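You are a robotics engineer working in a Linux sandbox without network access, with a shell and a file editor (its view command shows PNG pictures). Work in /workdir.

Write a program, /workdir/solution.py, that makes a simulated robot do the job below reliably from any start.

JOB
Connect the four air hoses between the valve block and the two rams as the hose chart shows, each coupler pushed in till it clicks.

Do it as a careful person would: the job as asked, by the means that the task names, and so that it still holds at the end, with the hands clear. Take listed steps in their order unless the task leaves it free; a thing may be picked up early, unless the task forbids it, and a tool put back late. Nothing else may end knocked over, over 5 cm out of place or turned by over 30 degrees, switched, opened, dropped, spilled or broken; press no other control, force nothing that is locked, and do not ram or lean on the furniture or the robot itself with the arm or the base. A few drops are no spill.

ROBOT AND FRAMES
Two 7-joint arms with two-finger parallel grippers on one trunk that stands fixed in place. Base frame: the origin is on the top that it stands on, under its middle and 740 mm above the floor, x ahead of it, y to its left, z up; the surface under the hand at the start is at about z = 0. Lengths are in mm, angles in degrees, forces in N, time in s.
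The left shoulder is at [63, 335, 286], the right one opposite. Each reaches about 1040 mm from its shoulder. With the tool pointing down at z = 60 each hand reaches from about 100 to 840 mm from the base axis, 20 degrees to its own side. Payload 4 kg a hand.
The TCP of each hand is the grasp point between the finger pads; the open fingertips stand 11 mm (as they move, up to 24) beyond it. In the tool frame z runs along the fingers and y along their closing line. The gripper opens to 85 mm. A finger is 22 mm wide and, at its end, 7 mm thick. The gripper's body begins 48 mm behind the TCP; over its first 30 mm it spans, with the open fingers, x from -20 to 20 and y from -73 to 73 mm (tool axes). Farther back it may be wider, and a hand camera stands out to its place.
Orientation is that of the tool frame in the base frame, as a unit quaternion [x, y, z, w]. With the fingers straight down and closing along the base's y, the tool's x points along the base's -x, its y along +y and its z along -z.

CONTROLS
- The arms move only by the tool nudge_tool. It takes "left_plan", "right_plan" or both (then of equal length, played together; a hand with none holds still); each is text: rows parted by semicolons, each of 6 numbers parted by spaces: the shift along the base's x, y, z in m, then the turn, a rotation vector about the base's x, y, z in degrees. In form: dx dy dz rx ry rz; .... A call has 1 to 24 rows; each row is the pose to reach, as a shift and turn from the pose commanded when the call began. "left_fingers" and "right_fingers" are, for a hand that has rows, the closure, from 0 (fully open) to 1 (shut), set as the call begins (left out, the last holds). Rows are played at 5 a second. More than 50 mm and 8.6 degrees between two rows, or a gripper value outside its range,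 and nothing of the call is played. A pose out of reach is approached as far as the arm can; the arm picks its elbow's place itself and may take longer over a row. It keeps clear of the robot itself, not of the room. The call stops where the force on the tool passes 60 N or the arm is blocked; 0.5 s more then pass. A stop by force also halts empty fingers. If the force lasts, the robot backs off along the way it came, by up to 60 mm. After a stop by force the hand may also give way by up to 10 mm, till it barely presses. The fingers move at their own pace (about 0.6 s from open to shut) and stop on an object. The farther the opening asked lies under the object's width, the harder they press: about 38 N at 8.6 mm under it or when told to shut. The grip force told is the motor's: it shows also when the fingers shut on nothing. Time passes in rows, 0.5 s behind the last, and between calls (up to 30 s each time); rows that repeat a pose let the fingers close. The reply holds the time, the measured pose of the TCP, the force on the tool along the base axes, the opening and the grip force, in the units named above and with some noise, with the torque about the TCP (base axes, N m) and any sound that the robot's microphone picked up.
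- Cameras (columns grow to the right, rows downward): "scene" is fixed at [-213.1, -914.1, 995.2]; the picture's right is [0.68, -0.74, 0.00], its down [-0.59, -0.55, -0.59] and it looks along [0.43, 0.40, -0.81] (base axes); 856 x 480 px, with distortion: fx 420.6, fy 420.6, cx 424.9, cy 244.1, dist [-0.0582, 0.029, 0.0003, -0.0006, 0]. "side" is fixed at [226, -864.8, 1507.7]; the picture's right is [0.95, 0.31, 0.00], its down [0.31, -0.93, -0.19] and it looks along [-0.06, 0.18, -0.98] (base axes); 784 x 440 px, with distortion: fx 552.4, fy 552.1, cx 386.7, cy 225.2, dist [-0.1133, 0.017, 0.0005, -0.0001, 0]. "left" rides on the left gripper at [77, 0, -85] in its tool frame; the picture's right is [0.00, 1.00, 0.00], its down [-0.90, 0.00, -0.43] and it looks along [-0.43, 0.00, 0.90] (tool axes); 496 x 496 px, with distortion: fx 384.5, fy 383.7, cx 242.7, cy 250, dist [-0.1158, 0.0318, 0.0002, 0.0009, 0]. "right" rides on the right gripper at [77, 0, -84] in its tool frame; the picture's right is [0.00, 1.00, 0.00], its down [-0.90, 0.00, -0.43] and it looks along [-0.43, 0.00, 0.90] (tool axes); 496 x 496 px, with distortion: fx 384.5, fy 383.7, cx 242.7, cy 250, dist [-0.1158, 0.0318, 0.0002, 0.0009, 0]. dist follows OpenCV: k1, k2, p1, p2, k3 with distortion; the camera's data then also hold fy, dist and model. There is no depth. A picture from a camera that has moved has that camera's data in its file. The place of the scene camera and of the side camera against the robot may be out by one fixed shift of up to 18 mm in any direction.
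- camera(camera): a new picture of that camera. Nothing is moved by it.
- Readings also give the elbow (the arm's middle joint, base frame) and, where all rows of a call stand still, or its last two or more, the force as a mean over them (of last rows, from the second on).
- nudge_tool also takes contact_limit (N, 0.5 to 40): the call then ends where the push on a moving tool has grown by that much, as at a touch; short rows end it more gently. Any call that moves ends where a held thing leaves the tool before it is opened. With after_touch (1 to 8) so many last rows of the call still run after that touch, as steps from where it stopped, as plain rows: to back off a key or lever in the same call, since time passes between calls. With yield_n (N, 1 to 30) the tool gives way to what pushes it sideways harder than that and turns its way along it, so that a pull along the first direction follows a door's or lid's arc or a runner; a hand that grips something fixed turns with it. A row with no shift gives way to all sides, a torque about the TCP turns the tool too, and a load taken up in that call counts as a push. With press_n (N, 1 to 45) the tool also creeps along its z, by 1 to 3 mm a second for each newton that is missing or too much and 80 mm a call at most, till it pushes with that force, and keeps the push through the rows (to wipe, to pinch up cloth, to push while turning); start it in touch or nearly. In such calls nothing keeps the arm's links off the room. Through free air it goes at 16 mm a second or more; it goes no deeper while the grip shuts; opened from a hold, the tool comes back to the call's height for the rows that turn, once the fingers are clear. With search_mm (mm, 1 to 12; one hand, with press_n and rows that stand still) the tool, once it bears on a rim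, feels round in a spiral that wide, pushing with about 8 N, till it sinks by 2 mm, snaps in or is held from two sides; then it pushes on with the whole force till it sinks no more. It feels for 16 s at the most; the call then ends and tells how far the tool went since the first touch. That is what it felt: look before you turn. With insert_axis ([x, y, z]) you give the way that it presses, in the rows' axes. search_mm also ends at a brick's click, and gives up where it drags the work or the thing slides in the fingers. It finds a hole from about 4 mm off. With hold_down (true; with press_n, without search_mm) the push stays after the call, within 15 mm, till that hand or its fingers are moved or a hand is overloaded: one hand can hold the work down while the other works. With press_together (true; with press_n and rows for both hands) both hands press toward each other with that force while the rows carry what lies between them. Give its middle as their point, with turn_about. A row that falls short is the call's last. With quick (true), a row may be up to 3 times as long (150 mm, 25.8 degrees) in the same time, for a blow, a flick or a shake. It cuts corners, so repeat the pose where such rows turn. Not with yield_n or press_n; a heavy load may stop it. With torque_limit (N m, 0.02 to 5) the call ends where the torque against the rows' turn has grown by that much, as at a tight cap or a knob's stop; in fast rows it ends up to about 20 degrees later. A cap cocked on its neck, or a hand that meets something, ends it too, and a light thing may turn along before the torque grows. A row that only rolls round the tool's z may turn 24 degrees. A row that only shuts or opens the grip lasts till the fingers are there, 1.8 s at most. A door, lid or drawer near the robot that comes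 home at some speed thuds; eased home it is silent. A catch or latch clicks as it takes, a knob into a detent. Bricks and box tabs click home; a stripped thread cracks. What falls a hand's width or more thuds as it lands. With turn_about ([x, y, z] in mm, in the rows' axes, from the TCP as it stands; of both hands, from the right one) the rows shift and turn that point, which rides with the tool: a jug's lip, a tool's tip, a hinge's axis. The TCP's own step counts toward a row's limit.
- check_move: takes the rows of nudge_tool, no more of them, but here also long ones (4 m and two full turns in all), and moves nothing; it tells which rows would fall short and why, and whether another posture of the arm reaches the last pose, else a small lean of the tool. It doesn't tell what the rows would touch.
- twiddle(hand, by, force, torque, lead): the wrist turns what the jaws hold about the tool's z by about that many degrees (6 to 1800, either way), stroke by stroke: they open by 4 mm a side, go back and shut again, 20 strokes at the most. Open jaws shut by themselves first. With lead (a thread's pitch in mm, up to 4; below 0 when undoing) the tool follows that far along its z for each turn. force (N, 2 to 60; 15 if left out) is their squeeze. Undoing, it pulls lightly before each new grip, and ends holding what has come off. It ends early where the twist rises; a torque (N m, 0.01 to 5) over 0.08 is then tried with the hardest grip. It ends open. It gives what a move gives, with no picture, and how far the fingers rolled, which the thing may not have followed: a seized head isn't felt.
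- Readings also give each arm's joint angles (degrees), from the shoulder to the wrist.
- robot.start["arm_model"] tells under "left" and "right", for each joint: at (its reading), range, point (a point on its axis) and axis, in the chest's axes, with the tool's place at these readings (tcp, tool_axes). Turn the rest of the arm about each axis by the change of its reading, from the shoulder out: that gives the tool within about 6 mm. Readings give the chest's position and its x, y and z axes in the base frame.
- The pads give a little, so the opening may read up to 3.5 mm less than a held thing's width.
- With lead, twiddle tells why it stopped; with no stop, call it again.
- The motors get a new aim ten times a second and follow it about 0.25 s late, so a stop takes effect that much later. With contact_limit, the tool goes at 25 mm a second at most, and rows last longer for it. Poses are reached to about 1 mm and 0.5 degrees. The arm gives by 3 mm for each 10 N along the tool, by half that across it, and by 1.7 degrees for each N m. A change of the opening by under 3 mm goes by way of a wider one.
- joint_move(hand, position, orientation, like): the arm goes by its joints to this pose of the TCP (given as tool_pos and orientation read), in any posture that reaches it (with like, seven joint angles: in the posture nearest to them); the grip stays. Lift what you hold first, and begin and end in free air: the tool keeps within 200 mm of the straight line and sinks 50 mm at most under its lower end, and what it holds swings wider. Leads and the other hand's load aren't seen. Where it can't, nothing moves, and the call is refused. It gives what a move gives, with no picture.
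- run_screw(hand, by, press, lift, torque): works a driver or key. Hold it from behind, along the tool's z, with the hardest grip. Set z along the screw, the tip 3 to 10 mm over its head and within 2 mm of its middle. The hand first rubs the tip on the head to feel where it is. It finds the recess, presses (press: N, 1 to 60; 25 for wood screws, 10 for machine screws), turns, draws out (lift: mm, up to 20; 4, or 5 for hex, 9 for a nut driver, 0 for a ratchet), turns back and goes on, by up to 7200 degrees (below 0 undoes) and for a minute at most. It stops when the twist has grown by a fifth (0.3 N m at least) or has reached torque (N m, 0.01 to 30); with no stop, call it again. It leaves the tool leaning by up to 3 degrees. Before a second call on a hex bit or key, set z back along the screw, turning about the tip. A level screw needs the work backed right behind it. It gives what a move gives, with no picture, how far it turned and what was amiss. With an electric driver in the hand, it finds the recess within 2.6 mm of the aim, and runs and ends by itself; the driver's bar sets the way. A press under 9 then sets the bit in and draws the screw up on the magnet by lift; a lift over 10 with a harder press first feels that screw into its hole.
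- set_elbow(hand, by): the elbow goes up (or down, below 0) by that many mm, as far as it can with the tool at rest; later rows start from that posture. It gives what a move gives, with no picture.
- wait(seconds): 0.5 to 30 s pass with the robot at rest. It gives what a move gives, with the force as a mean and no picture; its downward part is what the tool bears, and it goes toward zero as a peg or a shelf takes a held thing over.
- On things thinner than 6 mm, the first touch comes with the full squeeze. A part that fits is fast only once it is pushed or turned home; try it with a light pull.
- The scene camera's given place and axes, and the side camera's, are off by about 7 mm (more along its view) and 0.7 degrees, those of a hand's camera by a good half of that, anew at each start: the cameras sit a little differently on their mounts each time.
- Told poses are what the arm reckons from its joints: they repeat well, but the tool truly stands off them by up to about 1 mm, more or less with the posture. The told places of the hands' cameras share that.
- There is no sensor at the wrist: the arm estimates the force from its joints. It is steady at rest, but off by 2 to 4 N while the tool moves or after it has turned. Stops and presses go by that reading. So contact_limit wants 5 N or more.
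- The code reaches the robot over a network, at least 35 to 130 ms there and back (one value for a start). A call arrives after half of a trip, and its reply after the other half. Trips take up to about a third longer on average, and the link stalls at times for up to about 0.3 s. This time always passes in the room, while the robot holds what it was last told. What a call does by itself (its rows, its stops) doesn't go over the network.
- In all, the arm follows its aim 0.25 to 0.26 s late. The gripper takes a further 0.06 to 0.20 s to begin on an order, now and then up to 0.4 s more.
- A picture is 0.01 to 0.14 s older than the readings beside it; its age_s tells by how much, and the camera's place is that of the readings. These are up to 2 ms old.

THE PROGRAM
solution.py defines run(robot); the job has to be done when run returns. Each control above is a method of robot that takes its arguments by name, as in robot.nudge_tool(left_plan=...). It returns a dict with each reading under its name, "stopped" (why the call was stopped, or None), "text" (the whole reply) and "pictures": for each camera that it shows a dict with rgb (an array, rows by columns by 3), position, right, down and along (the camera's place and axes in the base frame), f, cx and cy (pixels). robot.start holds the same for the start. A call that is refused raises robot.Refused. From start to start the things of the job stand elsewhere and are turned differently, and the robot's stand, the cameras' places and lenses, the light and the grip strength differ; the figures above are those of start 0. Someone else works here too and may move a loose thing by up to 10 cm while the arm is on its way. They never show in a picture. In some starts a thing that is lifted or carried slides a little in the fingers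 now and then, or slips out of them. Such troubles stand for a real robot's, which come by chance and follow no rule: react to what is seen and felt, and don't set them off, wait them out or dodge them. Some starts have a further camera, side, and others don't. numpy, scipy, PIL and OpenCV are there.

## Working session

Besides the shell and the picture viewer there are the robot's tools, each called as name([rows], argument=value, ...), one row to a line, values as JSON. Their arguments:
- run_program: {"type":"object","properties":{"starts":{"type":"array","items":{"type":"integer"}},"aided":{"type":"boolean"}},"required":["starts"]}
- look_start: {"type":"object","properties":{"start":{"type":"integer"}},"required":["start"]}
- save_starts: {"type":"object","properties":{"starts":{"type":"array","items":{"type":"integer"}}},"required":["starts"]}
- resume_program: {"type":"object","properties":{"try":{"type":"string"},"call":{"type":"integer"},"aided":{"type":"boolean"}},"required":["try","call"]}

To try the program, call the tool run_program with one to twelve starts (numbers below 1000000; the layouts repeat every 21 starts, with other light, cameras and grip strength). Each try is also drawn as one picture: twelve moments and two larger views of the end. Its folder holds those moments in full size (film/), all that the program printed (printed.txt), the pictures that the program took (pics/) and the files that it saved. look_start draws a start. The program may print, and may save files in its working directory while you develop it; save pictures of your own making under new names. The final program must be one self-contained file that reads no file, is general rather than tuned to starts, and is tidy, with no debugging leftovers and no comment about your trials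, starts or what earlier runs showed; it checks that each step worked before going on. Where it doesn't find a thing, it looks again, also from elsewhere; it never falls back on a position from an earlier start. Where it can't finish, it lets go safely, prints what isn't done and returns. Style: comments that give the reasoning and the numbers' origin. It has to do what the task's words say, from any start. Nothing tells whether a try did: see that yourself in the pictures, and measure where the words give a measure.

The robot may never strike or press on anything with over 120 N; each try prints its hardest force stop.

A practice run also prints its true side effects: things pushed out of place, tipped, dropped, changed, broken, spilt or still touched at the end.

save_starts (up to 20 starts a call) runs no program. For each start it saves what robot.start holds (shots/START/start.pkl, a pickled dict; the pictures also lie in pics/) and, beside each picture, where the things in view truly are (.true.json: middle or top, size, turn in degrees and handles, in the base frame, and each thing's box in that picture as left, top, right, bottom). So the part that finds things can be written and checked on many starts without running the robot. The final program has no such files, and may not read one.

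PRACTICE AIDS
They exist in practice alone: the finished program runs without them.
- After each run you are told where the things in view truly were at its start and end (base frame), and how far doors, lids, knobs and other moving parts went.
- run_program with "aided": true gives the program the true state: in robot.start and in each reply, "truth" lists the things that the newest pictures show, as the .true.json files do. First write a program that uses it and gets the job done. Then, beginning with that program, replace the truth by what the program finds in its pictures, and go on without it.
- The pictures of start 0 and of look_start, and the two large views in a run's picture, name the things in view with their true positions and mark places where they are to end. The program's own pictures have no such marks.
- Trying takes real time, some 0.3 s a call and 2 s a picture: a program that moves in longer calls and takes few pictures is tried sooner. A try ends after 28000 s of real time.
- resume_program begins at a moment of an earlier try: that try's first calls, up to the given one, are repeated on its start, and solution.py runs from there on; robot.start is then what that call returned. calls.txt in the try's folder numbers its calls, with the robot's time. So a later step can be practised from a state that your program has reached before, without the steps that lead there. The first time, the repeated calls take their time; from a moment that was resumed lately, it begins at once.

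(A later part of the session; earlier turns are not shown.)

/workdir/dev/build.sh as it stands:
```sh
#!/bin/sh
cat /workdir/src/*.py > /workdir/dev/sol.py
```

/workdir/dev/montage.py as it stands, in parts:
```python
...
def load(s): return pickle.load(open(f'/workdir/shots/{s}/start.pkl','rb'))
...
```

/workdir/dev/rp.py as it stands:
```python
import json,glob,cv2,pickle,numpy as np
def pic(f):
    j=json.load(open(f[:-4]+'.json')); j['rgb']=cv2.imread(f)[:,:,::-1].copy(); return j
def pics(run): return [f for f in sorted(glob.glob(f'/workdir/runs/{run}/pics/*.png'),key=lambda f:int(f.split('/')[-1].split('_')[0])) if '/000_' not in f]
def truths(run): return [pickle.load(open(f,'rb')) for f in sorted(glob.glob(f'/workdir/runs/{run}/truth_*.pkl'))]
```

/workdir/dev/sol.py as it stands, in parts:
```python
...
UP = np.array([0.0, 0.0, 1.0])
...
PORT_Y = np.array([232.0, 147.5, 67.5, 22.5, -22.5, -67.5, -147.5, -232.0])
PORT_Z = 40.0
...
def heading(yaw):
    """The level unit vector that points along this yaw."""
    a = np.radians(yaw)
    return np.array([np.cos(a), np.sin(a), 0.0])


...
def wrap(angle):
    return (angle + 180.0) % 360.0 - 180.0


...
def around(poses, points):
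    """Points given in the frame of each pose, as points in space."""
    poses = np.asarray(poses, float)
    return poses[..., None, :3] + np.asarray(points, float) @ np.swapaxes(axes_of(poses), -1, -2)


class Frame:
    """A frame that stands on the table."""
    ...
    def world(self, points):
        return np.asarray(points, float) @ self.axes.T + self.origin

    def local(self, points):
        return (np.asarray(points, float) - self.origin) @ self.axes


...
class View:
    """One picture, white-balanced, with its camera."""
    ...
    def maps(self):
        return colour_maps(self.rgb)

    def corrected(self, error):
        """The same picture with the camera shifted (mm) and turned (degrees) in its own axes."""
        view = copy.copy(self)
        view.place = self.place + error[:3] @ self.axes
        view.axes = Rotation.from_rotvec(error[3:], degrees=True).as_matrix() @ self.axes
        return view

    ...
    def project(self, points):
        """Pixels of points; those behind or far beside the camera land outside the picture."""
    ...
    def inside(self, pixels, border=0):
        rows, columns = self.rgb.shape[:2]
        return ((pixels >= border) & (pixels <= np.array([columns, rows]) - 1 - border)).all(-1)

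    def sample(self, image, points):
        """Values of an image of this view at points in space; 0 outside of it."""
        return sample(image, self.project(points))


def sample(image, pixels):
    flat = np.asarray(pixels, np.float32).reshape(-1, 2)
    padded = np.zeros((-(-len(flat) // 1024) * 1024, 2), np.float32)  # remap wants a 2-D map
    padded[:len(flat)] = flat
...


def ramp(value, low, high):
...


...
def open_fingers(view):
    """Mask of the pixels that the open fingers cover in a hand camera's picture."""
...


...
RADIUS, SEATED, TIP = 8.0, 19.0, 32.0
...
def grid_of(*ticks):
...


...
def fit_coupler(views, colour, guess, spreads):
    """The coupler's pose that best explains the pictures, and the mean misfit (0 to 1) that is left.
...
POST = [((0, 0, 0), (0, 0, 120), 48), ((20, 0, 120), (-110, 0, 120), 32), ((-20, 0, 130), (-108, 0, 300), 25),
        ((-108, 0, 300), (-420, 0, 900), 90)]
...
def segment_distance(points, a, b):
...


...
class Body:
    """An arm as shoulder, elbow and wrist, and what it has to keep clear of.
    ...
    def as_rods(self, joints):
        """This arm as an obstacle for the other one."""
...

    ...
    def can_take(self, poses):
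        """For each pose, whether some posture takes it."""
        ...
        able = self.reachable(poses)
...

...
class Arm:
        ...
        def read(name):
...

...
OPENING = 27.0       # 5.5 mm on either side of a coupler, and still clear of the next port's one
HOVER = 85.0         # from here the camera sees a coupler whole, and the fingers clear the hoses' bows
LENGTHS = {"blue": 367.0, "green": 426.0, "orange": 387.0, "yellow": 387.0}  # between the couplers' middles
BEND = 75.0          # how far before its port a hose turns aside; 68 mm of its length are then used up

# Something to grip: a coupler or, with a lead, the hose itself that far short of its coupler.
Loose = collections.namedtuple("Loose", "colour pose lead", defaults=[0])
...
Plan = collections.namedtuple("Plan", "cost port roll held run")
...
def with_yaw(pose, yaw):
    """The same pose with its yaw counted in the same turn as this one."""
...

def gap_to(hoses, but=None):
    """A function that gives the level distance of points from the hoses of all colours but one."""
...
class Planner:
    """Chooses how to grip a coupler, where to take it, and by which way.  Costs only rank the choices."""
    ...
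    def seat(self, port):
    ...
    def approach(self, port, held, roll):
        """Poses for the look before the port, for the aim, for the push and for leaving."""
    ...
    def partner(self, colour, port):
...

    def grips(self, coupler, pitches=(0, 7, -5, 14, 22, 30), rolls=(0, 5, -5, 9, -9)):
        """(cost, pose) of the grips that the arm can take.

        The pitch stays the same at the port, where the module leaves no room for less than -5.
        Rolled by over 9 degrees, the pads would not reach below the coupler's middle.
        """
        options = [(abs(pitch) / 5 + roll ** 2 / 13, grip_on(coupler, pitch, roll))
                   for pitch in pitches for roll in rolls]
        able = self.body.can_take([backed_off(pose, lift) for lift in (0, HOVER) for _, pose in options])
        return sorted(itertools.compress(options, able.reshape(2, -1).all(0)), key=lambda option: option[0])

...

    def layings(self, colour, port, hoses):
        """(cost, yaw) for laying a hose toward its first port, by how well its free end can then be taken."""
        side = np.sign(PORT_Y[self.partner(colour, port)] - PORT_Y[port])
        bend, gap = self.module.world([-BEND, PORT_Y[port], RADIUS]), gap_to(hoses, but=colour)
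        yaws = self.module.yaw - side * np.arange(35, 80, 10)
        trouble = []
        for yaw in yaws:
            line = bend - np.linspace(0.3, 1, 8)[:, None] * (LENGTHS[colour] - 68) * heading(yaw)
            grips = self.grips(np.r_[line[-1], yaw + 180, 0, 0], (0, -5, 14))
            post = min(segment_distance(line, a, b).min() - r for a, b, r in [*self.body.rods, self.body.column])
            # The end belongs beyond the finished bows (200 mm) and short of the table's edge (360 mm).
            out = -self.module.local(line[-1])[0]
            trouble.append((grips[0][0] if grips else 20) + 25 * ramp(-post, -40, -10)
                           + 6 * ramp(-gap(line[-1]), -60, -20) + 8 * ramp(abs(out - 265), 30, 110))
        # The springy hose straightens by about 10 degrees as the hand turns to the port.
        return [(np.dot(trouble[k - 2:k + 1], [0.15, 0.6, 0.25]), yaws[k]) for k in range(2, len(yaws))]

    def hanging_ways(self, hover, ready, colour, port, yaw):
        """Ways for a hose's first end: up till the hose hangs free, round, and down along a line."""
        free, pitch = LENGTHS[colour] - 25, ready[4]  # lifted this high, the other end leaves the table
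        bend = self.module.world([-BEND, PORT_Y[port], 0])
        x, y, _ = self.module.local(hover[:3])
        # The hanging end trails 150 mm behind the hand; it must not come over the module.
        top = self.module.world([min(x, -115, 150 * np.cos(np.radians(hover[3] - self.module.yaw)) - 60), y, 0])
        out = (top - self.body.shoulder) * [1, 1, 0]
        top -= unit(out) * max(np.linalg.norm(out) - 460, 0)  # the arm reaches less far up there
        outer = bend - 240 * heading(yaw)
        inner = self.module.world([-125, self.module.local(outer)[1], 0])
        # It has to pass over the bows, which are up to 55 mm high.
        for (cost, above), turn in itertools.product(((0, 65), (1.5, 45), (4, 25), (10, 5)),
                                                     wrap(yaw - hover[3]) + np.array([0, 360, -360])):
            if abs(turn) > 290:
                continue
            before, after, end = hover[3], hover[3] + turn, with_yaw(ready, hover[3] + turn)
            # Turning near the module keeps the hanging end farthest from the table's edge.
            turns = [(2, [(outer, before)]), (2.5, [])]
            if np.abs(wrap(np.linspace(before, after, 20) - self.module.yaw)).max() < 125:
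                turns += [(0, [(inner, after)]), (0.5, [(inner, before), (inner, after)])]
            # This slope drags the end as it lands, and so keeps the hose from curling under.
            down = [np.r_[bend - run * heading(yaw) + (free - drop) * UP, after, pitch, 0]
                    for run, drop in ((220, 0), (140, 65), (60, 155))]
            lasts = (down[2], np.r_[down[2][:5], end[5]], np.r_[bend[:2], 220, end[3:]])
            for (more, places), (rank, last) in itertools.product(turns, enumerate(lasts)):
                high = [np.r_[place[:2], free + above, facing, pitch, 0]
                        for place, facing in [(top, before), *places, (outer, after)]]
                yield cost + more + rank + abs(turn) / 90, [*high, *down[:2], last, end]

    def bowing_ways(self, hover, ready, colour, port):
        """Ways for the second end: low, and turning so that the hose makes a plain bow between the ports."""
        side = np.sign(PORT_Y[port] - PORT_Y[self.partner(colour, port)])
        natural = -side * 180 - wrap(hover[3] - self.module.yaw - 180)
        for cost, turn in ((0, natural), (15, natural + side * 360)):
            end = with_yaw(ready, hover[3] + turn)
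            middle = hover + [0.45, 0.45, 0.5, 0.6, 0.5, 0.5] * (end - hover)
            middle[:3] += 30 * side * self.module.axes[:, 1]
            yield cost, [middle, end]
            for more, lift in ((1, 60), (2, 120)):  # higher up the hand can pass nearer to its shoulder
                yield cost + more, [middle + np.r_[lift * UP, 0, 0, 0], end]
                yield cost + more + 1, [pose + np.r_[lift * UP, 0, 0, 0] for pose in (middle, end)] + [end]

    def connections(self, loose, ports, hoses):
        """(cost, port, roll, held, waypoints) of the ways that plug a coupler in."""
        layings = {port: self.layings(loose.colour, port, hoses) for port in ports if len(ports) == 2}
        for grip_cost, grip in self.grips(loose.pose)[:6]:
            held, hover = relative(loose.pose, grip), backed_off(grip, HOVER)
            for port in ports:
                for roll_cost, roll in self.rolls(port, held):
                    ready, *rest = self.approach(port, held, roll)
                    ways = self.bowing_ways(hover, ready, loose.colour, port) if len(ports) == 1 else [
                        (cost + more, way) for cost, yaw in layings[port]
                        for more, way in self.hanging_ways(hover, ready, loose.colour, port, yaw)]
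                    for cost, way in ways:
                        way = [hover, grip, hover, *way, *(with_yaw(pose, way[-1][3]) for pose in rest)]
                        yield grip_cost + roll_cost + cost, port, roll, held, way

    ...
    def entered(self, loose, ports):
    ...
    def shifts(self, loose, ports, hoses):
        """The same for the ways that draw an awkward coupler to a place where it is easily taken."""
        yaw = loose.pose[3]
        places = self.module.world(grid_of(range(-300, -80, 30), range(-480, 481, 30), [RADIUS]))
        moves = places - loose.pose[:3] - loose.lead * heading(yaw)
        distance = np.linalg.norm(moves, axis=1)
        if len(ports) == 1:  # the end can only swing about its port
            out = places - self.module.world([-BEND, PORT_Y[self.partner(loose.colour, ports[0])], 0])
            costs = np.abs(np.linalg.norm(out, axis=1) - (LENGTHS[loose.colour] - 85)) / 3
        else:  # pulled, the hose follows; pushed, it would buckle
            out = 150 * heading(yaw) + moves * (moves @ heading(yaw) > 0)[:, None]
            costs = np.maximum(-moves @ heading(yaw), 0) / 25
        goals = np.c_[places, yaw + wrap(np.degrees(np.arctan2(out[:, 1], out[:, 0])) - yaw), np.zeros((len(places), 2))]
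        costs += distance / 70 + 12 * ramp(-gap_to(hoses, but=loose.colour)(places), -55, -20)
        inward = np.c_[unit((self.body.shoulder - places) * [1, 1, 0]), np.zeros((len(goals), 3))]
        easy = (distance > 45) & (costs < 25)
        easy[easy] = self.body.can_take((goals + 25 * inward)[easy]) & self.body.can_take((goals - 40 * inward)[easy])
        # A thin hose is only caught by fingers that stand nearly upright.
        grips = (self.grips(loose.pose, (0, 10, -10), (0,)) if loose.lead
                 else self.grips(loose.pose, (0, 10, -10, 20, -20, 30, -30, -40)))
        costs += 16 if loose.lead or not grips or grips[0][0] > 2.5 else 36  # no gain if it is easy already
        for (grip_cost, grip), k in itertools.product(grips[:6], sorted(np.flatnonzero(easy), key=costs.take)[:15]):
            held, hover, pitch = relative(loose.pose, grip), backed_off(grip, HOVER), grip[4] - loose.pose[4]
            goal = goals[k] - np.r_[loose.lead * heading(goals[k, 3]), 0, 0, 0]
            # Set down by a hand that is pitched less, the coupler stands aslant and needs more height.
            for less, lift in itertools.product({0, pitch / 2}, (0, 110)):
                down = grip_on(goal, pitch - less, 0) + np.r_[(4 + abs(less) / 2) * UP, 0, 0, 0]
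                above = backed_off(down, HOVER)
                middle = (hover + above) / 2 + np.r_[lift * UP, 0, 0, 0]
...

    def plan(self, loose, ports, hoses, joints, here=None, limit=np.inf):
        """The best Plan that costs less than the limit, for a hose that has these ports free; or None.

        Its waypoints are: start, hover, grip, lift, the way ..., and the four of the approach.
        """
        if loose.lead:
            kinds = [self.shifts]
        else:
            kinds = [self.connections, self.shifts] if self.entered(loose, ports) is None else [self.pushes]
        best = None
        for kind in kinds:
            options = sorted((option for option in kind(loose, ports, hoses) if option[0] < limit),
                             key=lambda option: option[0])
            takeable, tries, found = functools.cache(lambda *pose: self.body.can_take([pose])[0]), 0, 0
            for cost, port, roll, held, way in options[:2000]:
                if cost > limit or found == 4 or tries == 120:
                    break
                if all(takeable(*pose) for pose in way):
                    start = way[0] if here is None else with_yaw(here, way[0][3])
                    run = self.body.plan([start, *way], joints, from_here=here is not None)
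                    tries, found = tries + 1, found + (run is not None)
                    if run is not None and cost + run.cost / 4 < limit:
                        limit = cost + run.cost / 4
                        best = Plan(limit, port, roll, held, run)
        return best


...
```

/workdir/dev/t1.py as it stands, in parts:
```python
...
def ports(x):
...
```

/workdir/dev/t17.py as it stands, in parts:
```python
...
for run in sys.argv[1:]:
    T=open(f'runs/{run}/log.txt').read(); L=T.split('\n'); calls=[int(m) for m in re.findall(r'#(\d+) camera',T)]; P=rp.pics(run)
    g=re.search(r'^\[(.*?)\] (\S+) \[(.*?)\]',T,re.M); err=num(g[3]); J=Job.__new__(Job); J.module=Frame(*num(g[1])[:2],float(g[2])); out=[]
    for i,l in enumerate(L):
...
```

View /workdir/view/a.png

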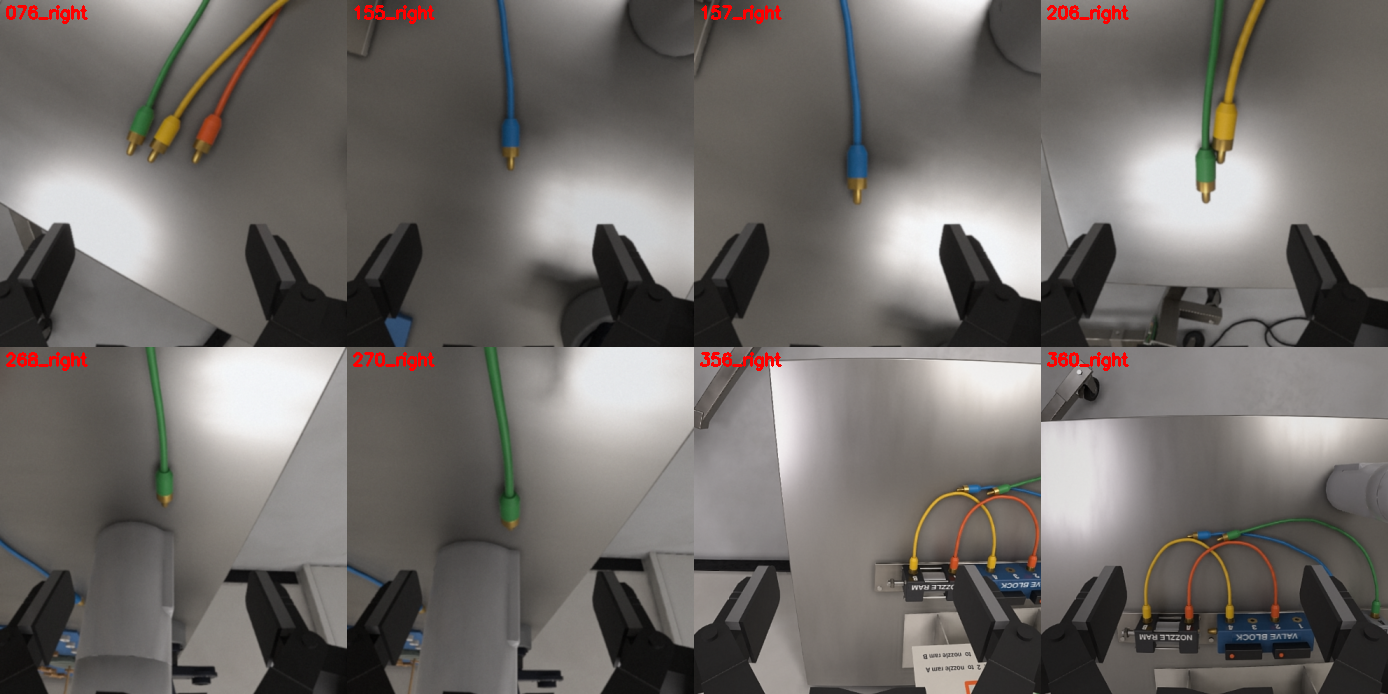

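```bash
cd /workdir; cp -r src /tmp/src_014; python3 - <<'E'
p='src/60_plan.py'; s=open(p).read()
a=s.index('    def layings(self'); b=s.index('    def hanging_ways')
s=s[:a]+'''    def tail(self, colour, port, side, angle):
        """The pose of a hose's free end that lies this far to one side (1 is left) of its port's axis."""
        yaw = self.module.yaw + 180 - side * angle
        place = self.module.world([-BEND, PORT_Y[port], RADIUS]) + (LENGTHS[colour] - 82) * heading(yaw)
        return np.r_[place, yaw - side * 15, 0, 0]

    @functools.cache
    def finishing_cost(self, colour, port, side):
        """How hard the second end will be, if the first goes into this port and the hose is laid to this side."""
        costs = []
        for angle in (LAYING - 25, LAYING - 10, LAYING + 3):  # the springy hose straightens by about 10 degrees
            tail = self.tail(colour, port, side, angle)
            line = np.linspace(self.seat(port)[:3], tail[:3], 12)
            post = min(segment_distance(line, a, b).min() - r for a, b, r in [*self.body.rods, self.body.column])
            plan = post > 10 and self.cheapest(self.connections(Loose(colour, tail), [self.partner(colour, port)], {}),
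                                               np.zeros(7), limit=25)
            costs.append(plan.cost if plan else 25)
        return np.dot(costs, [0.25, 0.55, 0.2])

    def layings(self, colour, port, hoses):
        """(cost, yaw) for laying a hose toward its first port from either side.

        Its free end then lies beyond the finished bows (200 mm) and short of the table's edge (360 mm).
        """
        gap = gap_to(hoses, but=colour)
        for side in (1, -1):
            ends = [self.tail(colour, port, side, angle)[:3] for angle in (LAYING - 15, LAYING - 5, LAYING + 5)]
            crowded = ramp(-gap(ends), -80, -25).mean()
            yield self.finishing_cost(colour, port, side) + 20 * crowded, self.module.yaw - side * LAYING

'''+s[b:]
s=s.replace('''BEND = 75.0          # how far before its port a hose turns aside; 68 mm of its length are then used up
''','''BEND = 75.0          # how far before its port a hose turns aside; 68 mm of its length are then used up
LAYING = 55.0        # a hose bent farther from its port's axis does not stay where it is laid
''')
a=s.index('    def bowing_ways'); b=s.index('    def connections')
s=s[:a]+'''    def bowing_ways(self, hover, ready, colour, port):
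        """Ways for the second end, turning so that the hose makes a plain bow between the ports."""
        anchor = self.seat(self.partner(colour, port))
        side = np.sign(PORT_Y[port] - PORT_Y[self.partner(colour, port)])
        natural = -side * 180 - wrap(hover[3] - self.module.yaw - 180)
        for cost, turn in ((0, natural), (20, natural + side * 360)):
            end = with_yaw(ready, hover[3] + turn)
            if abs(natural) < 175:  # it lies on the port's side already
                middle = hover + [0.45, 0.45, 0.5, 0.6, 0.5, 0.5] * (end - hover)
                middle[:3] += 30 * side * self.module.axes[:, 1]
                yield cost, [middle, end]
                for more, lift in ((1, 60), (2, 120)):  # higher up the hand can pass nearer to its shoulder
                    yield cost + more, [middle + np.r_[lift * UP, 0, 0, 0], end]
            # Passing over its first port, the hose is held up, so that its slack cannot fall into a loop.
            for (more, taut), (rank, shares) in itertools.product(
                    ((2, 0.72), (3, 0.6), (3, 0.8)), enumerate(([0.4, 0.85], [0.15, 0.6], [0.7, 1.0]))):
                middles = hover + np.c_[[0.35, 0.8], [0.35, 0.8], [0, 0], shares, [0.3, 0.6], [0.3, 0.6]] * (end - hover)
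                level = np.linalg.norm(middles[:, :2] - anchor[:2], axis=1)
                middles[:, 2] = PORT_Z + np.sqrt(np.maximum((taut * LENGTHS[colour]) ** 2 - level ** 2, 80 ** 2))
                yield cost + more + rank, [*middles, end]

'''+s[b:]
s=s.replace('''        layings = {port: self.layings(loose.colour, port, hoses) for port in ports if len(ports) == 2}
        for grip_cost, grip in self.grips(loose.pose)[:6]:''','''        layings = {port: list(self.layings(loose.colour, port, hoses)) for port in ports if len(ports) == 2}
        for grip_cost, grip in self.grips(loose.pose)[:6]:''')
s=s.replace('''            costs = np.abs(np.linalg.norm(out, axis=1) - (LENGTHS[loose.colour] - 85)) / 3
''','''            slack = LENGTHS[loose.colour] - 80 - np.linalg.norm(out, axis=1)
            costs = np.where(slack < 0, np.inf, slack / 5)  # a taut hose would pull its other end out
''')
s=s.replace('''        # A thin hose is only caught by fingers that stand nearly upright.
        grips = (self.grips(loose.pose, (0, 10, -10), (0,)) if loose.lead
                 else self.grips(loose.pose, (0, 10, -10, 20, -20, 30, -30, -40)))
''','''        # A thin hose is only caught by fingertips that both reach the table.
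        grips = self.grips(loose.pose, (0, 10, -10, 20, -20, 30, -30, -40), (0,) if loose.lead else ROLLS)
''')
s=s.replace("rolls=(0, 5, -5, 9, -9)):","rolls=ROLLS):")
s=s.replace('''        The pitch stays the same at the port, where the module leaves no room for less than -5.
        Rolled by over 9 degrees, the pads would not reach below the coupler's middle.
''','''        The pitch stays the same at the port, where the module leaves no room for less than -5.
''')
s=s.replace('''HOVER = 85.0 ''','''ROLLS = (0, 5, -5, 9, -9)  # rolled farther, the pads would not reach below a coupler's middle
HOVER = 85.0 ''')
a=s.index('    def plan(self, loose')
s=s[:a]+'''    def cheapest(self, options, joints, here=None, limit=np.inf):
        """The best Plan among options that the arm can follow, if it costs less than the limit; else None."""
        options = sorted((option for option in options if option[0] < limit), key=lambda option: option[0])
        takeable, best, tries, found = functools.cache(lambda *pose: self.body.can_take([pose])[0]), None, 0, 0
        for cost, port, roll, held, way in options[:2000]:
            if cost > limit or found == 4 or tries == 120:
                break
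            if all(takeable(*pose) for pose in way):
                start = way[0] if here is None else with_yaw(here, way[0][3])
                run = self.body.plan([start, *way], joints, from_here=here is not None)
                tries, found = tries + 1, found + (run is not None)
                if run is not None and cost + run.cost / 4 < limit:
                    limit = cost + run.cost / 4
                    best = Plan(limit, port, roll, held, run)
        return best

    def plan(self, loose, ports, hoses, joints, here=None, limit=np.inf):
        """The best Plan for a hose that has these ports free, or None.

        Its waypoints are: start, hover, grip, lift, the way ..., and the four of the approach.
        """
        if loose.lead:
            kinds = [self.shifts]
        else:
            kinds = [self.connections, self.shifts] if self.entered(loose, ports) is None else [self.pushes]
        best = None
        for kind in kinds:
            best = self.cheapest(kind(loose, ports, hoses), joints, here, best.cost if best else limit) or best
        return best


'''
open(p,'w').write(s)
E
sh dev/build.sh; cat > dev/t18.py <<'E'
import sys,time; sys.path.insert(0,'/workdir/dev')
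import pickle,numpy as np,sol
from sol import *
np.set_printoptions(precision=0,suppress=True,linewidth=200)
start=pickle.load(open('/workdir/shots/7/start.pkl','rb'))
pairs={'blue':(1,2),'green':(0,4),'orange':(3,6),'yellow':(5,7)}
def setup(k):
    hand,other=('right','left') if k<3 else ('left','right')
    b=Body(start,hand); idle=Body(start,other); q=np.array([36,-6,50,81,4,103,150.])
    b.rods=POST+idle.as_rods(q if k<3 else q*[-1,1,1,1,1,1,1])
    m=[Frame(319.5,-550,0),Frame(319.5,-500,0),Frame(319.5,-450,0),Frame(340,368,45)][k]; b.module=m
    return b,m,Planner(b,m,pairs)
if __name__=='__main__':
  for k in range(4):
    b,m,P=setup(k); print('column',m.local(b.shoulder)); t=time.time()
    for c in pairs:
        print(' ',c,{(p,s):round(float(P.finishing_cost(c,p,s)),1) for p in pairs[c] for s in (1,-1)},round(time.time()-t))
    for c,p in (('green',4),('blue',2),('blue',1)):
        for ang in (20,30,45,58,70):
            L=Loose(c,P.tail(c,p,-1,ang)); pl=P.cheapest(P.connections(L,[P.partner(c,p)],{}),np.zeros(7))
            print('   ',c,p,ang,m.local(L.pose[:3]),pl and (round(float(pl.cost),1),int(pl.roll),-pl.held[4:],pl.run.poses[pl.run.marks][3:-3,2],pl.run.poses[pl.run.marks][3:-3,3]-m.yaw))
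E
python3 dev/t18.py
```

```text
column [-260.  220.  286.]
  blue {(1, 1): 25.0, (1, -1): 5.0, (2, 1): 25.0, (2, -1): 6.7} 3
  green {(0, 1): 25.0, (0, -1): 10.0, (4, 1): 25.0, (4, -1): 8.1} 6
  orange {(3, 1): 25.0, (3, -1): 3.8, (6, 1): 8.8, (6, -1): 5.7} 11
  yellow {(5, 1): 23.2, (5, -1): 3.9, (7, 1): 4.0, (7, -1): 5.9} 17
    green 4 20 [-398. -140.    8.] (8.1, 0, array([-5., -0.]), array([ 93., 199., 266., 100.]), array([215., 129.,  32.,   0.]))
    green 4 30 [-373. -194.    8.] (8.0, 0, array([-5., -0.]), array([ 93., 222., 277., 100.]), array([225., 135.,  34.,   0.]))
    green 4 45 [-318. -266.    8.] (8.1, 0, array([-5., -0.]), array([ 93., 252., 291., 100.]), array([240., 144.,  36.,   0.]))
    green 4 58 [-257. -314.    8.] (8.3, 0, array([-5., -0.]), array([ 93., 274., 300., 100.]), array([253., 152.,  38.,   0.]))
    green 4 70 [-193. -346.    8.] (8.6, 0, array([-5., -0.]), array([ 93., 290., 307., 100.]), array([265., 159.,  40.,   0.]))
    blue 2 20 [-343.  -30.    8.] (7.4, 9, array([ 0., -0.]), array([ 93., 178., 284., 100.]), array([215., 129.,  32.,   0.]))
    blue 2 30 [-322.  -75.    8.] (6.8, 9, array([ 0., -0.]), array([ 93., 189., 287., 100.]), array([225., 135.,  34.,   0.]))
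    blue 2 45 [-277. -134.    8.] (6.6, 9, array([ 0., -0.]), array([ 93., 205., 291., 100.]), array([240., 144.,  36.,   0.]))
    blue 2 58 [-226. -174.    8.] (6.7, 9, array([ 0., -0.]), array([ 93., 218., 295., 100.]), array([253., 152.,  38.,   0.]))
    blue 2 70 [-172. -200.    8.] (6.8, 9, array([ 0., -0.]), array([ 93., 230., 298., 100.]), array([265., 159.,  40.,   0.]))
    blue 1 20 [-343.   50.    8.] None
    blue 1 30 [-322.    5.    8.] (7.4, 0, array([-5., -5.]), array([ 94.,  98., 102.]), array([225., 306., 360.]))
    blue 1 45 [-277.  -54.    8.] (4.2, 0, array([ 0., -0.]), array([ 93.,  96., 100.]), array([240., 312., 360.]))
    blue 1 58 [-226.  -94.    8.] (4.0, 0, array([ 0., -0.]), array([ 93.,  96., 100.]), array([253., 317., 360.]))
    blue 1 70 [-172. -120.    8.] (3.9, 0, array([ 0., -0.]), array([ 93.,  96., 100.]), array([265., 322., 360.]))
column [-260.  170.  286.]
  blue {(1, 1): 22.0, (1, -1): 11.3, (2, 1): 25.0, (2, -1): 8.2} 5
  green {(0, 1): 25.0, (0, -1): 21.1, (4, 1): 25.0, (4, -1): 8.3} 8
  orange {(3, 1): 25.0, (3, -1): 3.8, (6, 1): 16.8, (6, -1): 5.9} 14
  yellow {(5, 1): 25.0, (5, -1): 3.8, (7, 1): 6.4, (7, -1): 5.6} 21
    green 4 20 [-398. -140.    8.] (9.5, 0, array([-5., -0.]), array([ 93., 257., 310., 100.]), array([215., 129.,  32.,   0.]))
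    green 4 30 [-373. -194.    8.] (8.3, 0, array([-5., -0.]), array([ 93., 222., 277., 100.]), array([225., 135.,  34.,   0.]))
    green 4 45 [-318. -266.    8.] (8.3, 0, array([-5., -0.]), array([ 93., 252., 291., 100.]), array([240., 144.,  36.,   0.]))
    green 4 58 [-257. -314.    8.] (8.4, 0, array([-5., -0.]), array([ 93., 274., 300., 100.]), array([253., 152.,  38.,   0.]))
    green 4 70 [-193. -346.    8.] (8.5, 0, array([-5., -0.]), array([ 93., 290., 307., 100.]), array([265., 159.,  40.,   0.]))
    blue 2 20 [-343.  -30.    8.] (11.2, 0, array([-5., -5.]), array([ 94., 226., 316., 102.]), array([215., 129.,  32.,  -0.]))
    blue 2 30 [-322.  -75.    8.] (8.6, 0, array([-5., -0.]), array([ 93., 182., 286., 100.]), array([225., 135.,  34.,   0.]))
    blue 2 45 [-277. -134.    8.] (8.1, 9, array([-5., -0.]), array([ 93., 199., 291., 100.]), array([240., 144.,  36.,   0.]))
    blue 2 58 [-226. -174.    8.] (8.1, 9, array([-5., -0.]), array([ 93., 213., 295., 100.]), array([253., 152.,  38.,   0.]))
    blue 2 70 [-172. -200.    8.] (8.1, 9, array([-5., -0.]), array([ 93., 226., 298., 100.]), array([265., 159.,  40.,   0.]))
    blue 1 20 [-343.   50.    8.] None
    blue 1 30 [-322.    5.    8.] None
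    blue 1 45 [-277.  -54.    8.] (7.4, 0, array([-5., -5.]), array([ 94.,  98., 102.]), array([240., 312., 360.]))
    blue 1 58 [-226.  -94.    8.] (4.8, 9, array([ 0., -0.]), array([ 93.,  96., 100.]), array([253., 317., 360.]))
    blue 1 70 [-172. -120.    8.] (4.5, 9, array([ 0., -0.]), array([ 93.,  96., 100.]), array([265., 322., 360.]))
column [-260.  120.  286.]
  blue {(1, 1): 22.2, (1, -1): 21.4, (2, 1): 25.0, (2, -1): 10.2} 3
  green {(0, 1): 25.0, (0, -1): 25.0, (4, 1): 25.0, (4, -1): 8.9} 5
  orange {(3, 1): 25.0, (3, -1): 4.0, (6, 1): 23.2, (6, -1): 6.5} 9
  yellow {(5, 1): 25.0, (5, -1): 3.8, (7, 1): 9.6, (7, -1): 5.7} 14
    green 4 20 [-398. -140.    8.] (13.0, -9, array([ 0., -5.]), array([ 94., 265., 311., 101.]), array([215., 183.,  86.,   0.]))
    green 4 30 [-373. -194.    8.] (9.8, 0, array([-5., -0.]), array([ 93., 275., 319., 100.]), array([225., 135.,  34.,   0.]))
    green 4 45 [-318. -266.    8.] (8.6, 0, array([-5., -0.]), array([ 93., 252., 291., 100.]), array([240., 144.,  36.,   0.]))
    green 4 58 [-257. -314.    8.] (8.6, 0, array([-5., -0.]), array([ 93., 274., 300., 100.]), array([253., 152.,  38.,   0.]))
    green 4 70 [-193. -346.    8.] (8.6, 0, array([-5., -0.]), array([ 93., 290., 307., 100.]), array([265., 159.,  40.,   0.]))
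    blue 2 20 [-343.  -30.    8.] None
    blue 2 30 [-322.  -75.    8.] (15.4, 0, array([-5., -9.]), array([ 95., 236., 319., 103.]), array([225., 135.,  33.,  -1.]))
    blue 2 45 [-277. -134.    8.] (8.6, 0, array([-5., -0.]), array([ 93., 199., 291., 100.]), array([240., 144.,  36.,   0.]))
    blue 2 58 [-226. -174.    8.] (8.2, 0, array([-5., -0.]), array([ 93., 213., 295., 100.]), array([253., 152.,  38.,   0.]))
    blue 2 70 [-172. -200.    8.] (8.2, 0, array([-5., -0.]), array([ 93., 226., 298., 100.]), array([265., 159.,  40.,   0.]))
    blue 1 20 [-343.   50.    8.] None
    blue 1 30 [-322.    5.    8.] None
    blue 1 45 [-277.  -54.    8.] None
    blue 1 58 [-226.  -94.    8.] (7.2, 0, array([-5., -5.]), array([ 94.,  98., 102.]), array([253., 317., 360.]))
    blue 1 70 [-172. -120.    8.] (5.1, 0, array([-5., -0.]), array([ 93.,  97., 100.]), array([265., 322., 360.]))
column [-225.  171.  286.]
  blue {(1, 1): 23.5, (1, -1): 11.6, (2, 1): 25.0, (2, -1): 15.1} 2
  green {(0, 1): 21.8, (0, -1): 21.0, (4, 1): 25.0, (4, -1): 16.3} 10
  orange {(3, 1): 25.0, (3, -1): 3.6, (6, 1): 16.7, (6, -1): 6.3} 14
  yellow {(5, 1): 25.0, (5, -1): 3.6, (7, 1): 6.5, (7, -1): 5.5} 19
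    green 4 20 [-398. -140.    8.] (30.0, -25, array([ 0., -0.]), array([ 93., 262., 310., 100.]), array([215., 237., 302., 360.]))
    green 4 30 [-373. -194.    8.] (29.1, -25, array([ 0., -0.]), array([ 93., 227., 276., 100.]), array([225., 245., 306., 360.]))
    green 4 45 [-318. -266.    8.] (13.9, -17, array([-5., -0.]), array([ 93., 299., 331., 100.]), array([240.,  72.,   0.,   0.]))
    green 4 58 [-257. -314.    8.] (11.9, -17, array([-5., -0.]), array([ 93., 317., 340., 100.]), array([253., 152.,  38.,   0.]))
    green 4 70 [-193. -346.    8.] (10.9, -17, array([-5., -0.]), array([ 93., 290., 307., 100.]), array([265., 159.,  40.,   0.]))
    blue 2 20 [-343.  -30.    8.] None
    blue 2 30 [-322.  -75.    8.] None
    blue 2 45 [-277. -134.    8.] (11.9, 41, array([ 7., -0.]), array([ 93., 211., 292., 100.]), array([240., 144.,  36.,   0.]))
    blue 2 58 [-226. -174.    8.] (11.4, 41, array([ 7., -0.]), array([ 93., 224., 295., 100.]), array([253., 152.,  38.,   0.]))
    blue 2 70 [-172. -200.    8.] (10.9, 41, array([ 7., -0.]), array([ 93., 235., 298., 100.]), array([265., 159.,  40.,   0.]))
    blue 1 20 [-343.   50.    8.] None
    blue 1 30 [-322.    5.    8.] None
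    blue 1 45 [-277.  -54.    8.] (7.9, 9, array([-5., -5.]), array([ 94.,  98., 102.]), array([240., 312., 360.]))
    blue 1 58 [-226.  -94.    8.] (5.2, 17, array([ 0., -0.]), array([ 93.,  96., 100.]), array([253., 317., 360.]))
    blue 1 70 [-172. -120.    8.] (5.0, 17, array([ 0., -0.]), array([ 93.,  96., 100.]), array([265., 322., 360.]))
```

```bash
cd /workdir; cat > dev/t19.py <<'E'
# seat check on the last pictures of a run
import sys,re,pickle,time; sys.path.insert(0,'/workdir/dev')
import rp; from sol import *
np.set_printoptions(precision=1,suppress=True,linewidth=200)
num=lambda s:np.array([float(v) for v in s.split()])
pairs={'blue':(1,2),'green':(0,4),'orange':(3,6),'yellow':(5,7)}
for run in sys.argv[1:]:
    T=open(f'runs/{run}/log.txt').read(); L=T.split('\n'); calls=[int(m) for m in re.findall(r'#(\d+) camera',T)]; P=rp.pics(run)
    g=re.search(r'^\[(.*?)\] (\S+) \[(.*?)\]',T,re.M); err=num(g[3]); m=Frame(*num(g[1])[:2],float(g[2])); pl=Planner(None,m,pairs)
    for i,l in enumerate(L):
        if 'camera' in l and L[i+1].startswith('  seat'):
            k=calls.index(int(re.search(r'#(\d+)',l)[1])); v=View(rp.pic(P[k])).corrected(err); out=[]
            for c in pairs:
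                for port in pairs[c]:
                    seat=pl.seat(port)
                    if not v.inside(v.project(seat[:3]),25) or sample(open_fingers(v).astype(np.float32),v.project(seat[None,:3]))[0]>0: continue
                    pose,mis=fit_coupler([v],c,seat,[10,0.3,0.3,1,1])
                    own=v.sample(v.maps[c],around(seat,grid_of((-7,-3,1,5,8),(-4,0,4),[0]))).reshape(5,3).mean(1)
                    out.append(f"{port}:{-(pose[:3]-seat[:3])@m.axes[:,0]:.1f}/{mis:.2f}/{own[-1]:.1f}")
            print(run,P[k][-13:],m.local(v.place),' '.join(sorted(out)))
E
python3 dev/t19.py 014_start7 014_start10
```

```text
014_start7 333_right.png [-19.9 190.4 366.8] 0:3.8/0.04/0.0 1:2.6/0.04/0.3 2:2.5/0.06/0.2 3:2.0/0.06/0.8
014_start7 335_right.png [-66.3   0.3 363.1] 1:2.7/0.04/0.9 2:2.8/0.05/0.9 3:2.4/0.05/1.0 4:2.5/0.04/1.0 5:1.6/0.06/1.0 6:-0.2/0.05/1.0
014_start7 337_right.png [ -65.9 -189.9  362.5] 4:2.9/0.04/0.6 5:1.7/0.06/1.0 6:0.4/0.05/1.0 7:-0.1/0.07/1.0
014_start7 339_right.png [-104.2 -149.3  355.6] 3:2.6/0.05/1.0 4:2.9/0.04/1.0 5:1.9/0.05/1.0 6:0.4/0.05/1.0 7:-0.5/0.07/1.0
014_start7 341_right.png [-104.4    0.3  355.6] 1:2.4/0.04/1.0 2:2.5/0.05/1.0 3:2.2/0.05/1.0 4:2.3/0.04/1.0 5:1.6/0.06/1.0 6:-0.1/0.03/1.0
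014_start7 343_right.png [-148.1  151.1  340.9] 0:3.3/0.04/1.0 1:2.3/0.04/1.0 2:2.3/0.09/1.0 3:1.9/0.04/1.0 4:2.0/0.05/1.0
014_start10 349_right.png [-17.  189.7 377.2] 0:0.4/0.26/0.0 1:1.1/0.04/1.0 2:6.1/0.05/0.0 3:-0.4/0.05/1.0
014_start10 351_right.png [-17.   -1.8 377. ] 1:2.1/0.04/0.5 2:6.7/0.04/0.0 3:0.8/0.04/1.0 4:3.0/0.03/0.0 5:1.7/0.07/0.7 6:1.1/0.05/1.0
014_start10 353_right.png [ -63.7 -191.4  374.1] 4:2.0/0.04/1.0 5:0.7/0.07/1.0 6:0.6/0.05/1.0 7:-1.4/0.08/1.0
014_start10 355_right.png [-105.1 -151.1  366.3] 3:0.1/0.05/1.0 4:2.0/0.04/1.0 5:1.2/0.05/1.0 6:0.8/0.05/1.0 7:-1.7/0.07/1.0
014_start10 357_right.png [-148.5   -0.8  351.8] 1:1.2/0.04/1.0 2:5.2/0.07/0.0 3:-0.3/0.05/1.0 4:1.5/0.04/1.0 5:0.7/0.05/1.0 6:-0.0/0.04/1.0
014_start10 359_right.png [-136.9   94.8  351.7] 0:38.9/0.24/0.0 1:0.8/0.04/1.0 2:5.6/0.07/0.0 3:-0.4/0.05/1.0 4:1.5/0.04/1.0
014_start10 419_right.png [-16.9 188.9 377.4] 0:1.0/0.04/1.0 1:1.5/0.04/0.9 2:6.4/0.05/0.0 3:0.0/0.05/1.0
014_start10 421_right.png [-64.7  -1.  374.4] 1:1.8/0.04/1.0 2:6.4/0.04/0.0 3:0.5/0.05/1.0 4:2.3/0.04/1.0 5:1.2/0.06/1.0 6:0.7/0.04/1.0
014_start10 424_right.png [ -64.4 -191.2  374.3] 4:2.7/0.04/0.7 5:1.4/0.07/1.0 6:1.2/0.05/1.0 7:-0.9/0.08/1.0
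014_start10 426_right.png [-104.3 -150.8  366.7] 3:0.3/0.05/1.0 4:2.3/0.04/1.0 5:1.0/0.06/1.0 6:1.0/0.05/1.0 7:-1.8/0.08/1.0
```

```bash
cd /workdir; grep -B14 -A6 'blue hose: connected to valve 1' runs/014_start10/log.txt | cut -c1-230; grep -h '^pull' runs/014_start*/log.txt | awk '{printf "%.1f/%.1f/%s ", $2,$3,$5}'; echo; grep -n 'heard' runs/014_start10/log.txt | grep '#' | cut -c1-200; grep -A22 'green hose: another hose' runs/014_start10/log.txt | cut -c1-10 | wc -l; grep -B12 'green hose: shifted' runs/014_start10/log.txt | head -14 | cut -c1-200
```

```text
  #188 joint r t=421 real=5.4/717 p=[ 138.4 -533.4  114.8] F=[ 0.  -1.1  0.9] w=15.6 q=[ -16   17   60  140  -18   36 -140] dq=3  
  #189 joint r t=423 real=4.4/722 p=[ 251.2 -445.2  118.4] F=[ 0.8 -0.4  1.6] w=15.6 q=[  10   14   46  139  -13   36 -140] dq=3  
  #190 joint r t=424 real=1.7/723 p=[ 266.7 -432.3  118.4] F=[-0.1 -1.2  0.5] w=15.6 q=[  12   15   44  138  -13   37 -138] dq=2  
  #191 camera right 1.2s
held [ 0.   0.  -2.   0.4  5.   5. ] -> [ 1.6  0.  -1.9  0.3  2.8  0. ] 0.027401622309118537
  #192 nudge r t=426 real=4.6/730 p=[ 276.  -432.8   58.3] F=[ 0.6 -0.6  1.5] w=15.6 q=[  -2   25   29  142  -31   21 -122] dq=0  
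  #193 nudge r t=427 real=4.7/735 p=[ 298.  -432.    58.8] F=[-17.3  -4.1   5.5] w=15.6 q=[   2   27   32  137  -30   26 -126] dq=0  
  #194 nudge r t=428 real=2.4/737 p=[ 280.8 -432.6   58.6] F=[ 0.8  0.6 -1.2] w=15.6 q=[  -1   26   30  141  -32   22 -122] dq=0  
  #195 nudge r t=437 real=20.0/757 p=[ 298.7 -432.2   60.3] F=[-1.  -0.8 -0.4] w=15.6 q=[   7   30   36  134  -27   31 -129] dq=0 stopped in row 2 (right hand): it sank and bears again, or is held from two sides; the commanded pos
  #196 nudge r t=438 real=2.5/760 p=[ 296.6 -432.2   58.7] F=[ 7.4  1.2 -5.2] w=15.6 q=[   2   27   32  138  -31   24 -123] dq=0  
pull 3.792518043717375 7.402109493060482 
  #197 nudge r t=439 real=1.3/761 p=[ 296.6 -432.    58.9] F=[-2.4 -0.8 -2.4] w=15.6 q=[   3   27   32  138  -31   25 -124] dq=0  
  #198 nudge r t=441 real=2.3/763 p=[ 296.5 -432.    58.8] F=[ 1.6  0.1 -1.1] w=27.6 q=[   3   27   32  138  -31   25 -124] dq=0  
  #199 nudge r t=442 real=1.1/764 p=[ 301.9 -432.6  128.7] F=[ 0.7 -1.2  0.3] w=27.6 q=[  16   16   46  133  -16   39 -139] dq=0  
blue hose: connected to valve 1
  #200 nudge r t=444 real=0.9/765 p=[ 301.8 -432.8  129.1] F=[ 0.7 -1.3  0.1] w=85.2 q=[  16   16   46  133  -16   40 -139] dq=0  
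  #201 joint r t=448 real=3.8/769 p=[  97.8 -191.7  418.1] F=[ 2.  -1.5  1. ] w=85.2 q=[ -15  -34  -31  101  -16  111 -161] dq=1  
  #202 camera right 1.1s
  #203 joint r t=451 real=1.9/773 p=[ 179.1 -500.3  416.9] F=[ 1.3  0.4 -0.8] w=85.2 q=[ -39   -6    1   95   11  104 -138] dq=1  
  #204 camera right 1.1s
  #205 joint r t=455 real=3.7/779 p=[ 179.2 -829.9  417. ] F=[ 1.2 -0.4  0.7] w=85.2 q=[ -68   34    0   41   16  110 -107] dq=0  
5.1/8.2/snap 7.1/9.6/snap 6.5/9.2/snap 6.1/9.3/snap 5.7/7.9/snap 3.8/7.4/ 5.1/8.7/snap 5.0/8.5/snap 5.4/8.5/snap 5.7/8.8/snap 7.1/7.9/snap 5.3/7.4/snap 5.7/7.9/snap 5.8/8.6/snap 4.6/9.8/snap 5.1/10.4/snap 6.4/9.2/snap 6.0/10.2/snap 5.3/10.0/snap 5.6/9.2/snap 4.6/9.3/snap 5.8/8.6/snap 5.0/10.4/snap 5.0/8.9/snap 6.7/8.4/snap 4.4/9.3/snap 6.0/6.9/snap 3.9/10.3/snap 4.7/9.0/snap 5.0/11.2/snap 4.6/10.8/snap 6.1/9.9/snap 6.6/9.5/snap 6.0/8.5/snap 4.8/7.0/snap 5.2/10.0/snap 4.4/8.1/snap 4.7/8.4/snap 4.9/7.4/snap 6.1/8.5/snap 6.3/7.7/snap 4.9/8.8/snap 4.4/9.9/snap 
60:  #47 nudge r t=120 real=4.7/230 p=[ 299.8 -567.5   57. ] F=[-15.7  -2.2   3.3] w=15.6 q=[ -44   29    2  126   -4   24 -131] dq=0  heard: snap
95:  #76 nudge r t=179 real=3.3/314 p=[ 301.3 -732.2   57.2] F=[-10.5   0.2   3. ] w=15.6 q=[ -81   46  -35   99 -145  -47   28] dq=0  heard: snap
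137:  #107 nudge r t=256 real=4.4/441 p=[ 301.  -477.7   57.1] F=[-11.8  -2.6   4.1] w=15.6 q=[ -64   34  -44  134 -129  -30  -22] dq=0  heard: snap
169:  #133 nudge r t=307 real=5.5/524 p=[ 300.5 -648.2   56.8] F=[-12.1  -1.5   3.7] w=16.0 q=[ -77   41  -37  113 -141  -41   15] dq=0  heard: snap
212:  #167 nudge r t=383 real=4.9/663 p=[ 300.8 -354.5   57.1] F=[-12.5  -1.9   4.9] w=15.6 q=[ -16   27    0  136  -16   26 -150] dq=0  heard: snap
283:  #225 nudge r t=501 real=3.5/864 p=[ 299.5 -263.    56.3] F=[-16.   -2.    4.4] w=15.6 q=[-102  -54 -103  134  -53   47 -145] dq=0  heard: snap
354:  #274 nudge r t=618 real=11.3/1032 p=[  93.4 -588.8   29.6] F=[ 0.   0.9 -0.7] w=5.2 q=[ -49   45   56  134  -58   48 -144] dq=0  heard: pop
384:  #299 nudge r t=670 real=6.1/1117 p=[ 300.2 -522.2   56.3] F=[-15.8  -2.1   2. ] w=16.0 q=[ -19   29   27  132  -30   26 -110] dq=0  heard: snap
489:  #366 nudge r t=833 real=4.0/1370 p=[ 301.8 -268.2   57.1] F=[-15.4  -1.8   2.8] w=15.6 q=[-127  -40 -117  135  -54   44 -129] dq=0  heard: snap
23
  #267 camera right 1.2s
measured [ 135.7 -520.8    8.   -86.7    0.     0. ] guess [ 134.6 -520.9    8.   -86.7    0.     0. ]
taken 4 None 0 [-0.   0.  -1.1 -0.  10.   0. ] way yaws [ -87.  -87.  -87.  -87. -101. -115. -115. -115. -115.] top 96.82307780435082
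  #268 nudge r t=607 real=1.7/1005 p=[ 136.8 -538.4  109.2] F=[-2.6  0.  -0.3] w=26.8 q=[ -27   25   61  136  -30   47 -156] dq=0  
  #269 nudge r t=608 real=1.9/1006 p=[ 136.  -527.    45.7] F=[-1.8 -0.4 -0.3] w=26.8 q=[ -38   34   48  141  -48   35 -140] dq=0  
  #270 nudge r t=610 real=2.4/1009 p=[ 136.  -523.9   25.9] F=[ 0.2 -0.4  0.1] w=26.8 q=[ -43   37   41  142  -54   31 -134] dq=0  
  #271 nudge r t=612 real=4.4/1013 p=[ 135.8 -524.3   26. ] F=[ 0.9 -1.2  1.4] w=5.2 q=[ -43   37   41  142  -54   31 -134] dq=0  
  #272 nudge r t=613 real=4.0/1017 p=[ 136.6 -538.5  109.5] F=[ 1.8 -0.1 -2.1] w=5.2 q=[ -27   25   61  136  -30   47 -156] dq=0  
  #273 joint r t=614 real=3.7/1021 p=[  99.7 -581.9  109.5] F=[19.2 29.3 -5.6] w=5.2 q=[ -41   35   68  129  -40   60 -158] dq=3  
  #274 nudge r t=618 real=11.3/1032 p=[  93.4 -588.8   29.6] F=[ 0.   0.9 -0.7] w=5.2 q=[ -49   45   56  134  -58   48 -144] dq=0  heard: pop
  #275 nudge r t=620 real=2.9/1035 p=[  93.3 -589.    29.5] F=[-0.2  0.7 -0.8] w=27.2 q=[ -49   45   56  134  -58   48 -144] dq=0  
  #276 nudge r t=622 real=1.6/1037 p=[  86.4 -602.9  114. ] F=[ 0.   1.2 -0.4] w=27.2 q=[ -41   35   70  127  -40   59 -158] dq=0  
green hose: shifted for a better grip
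--
```

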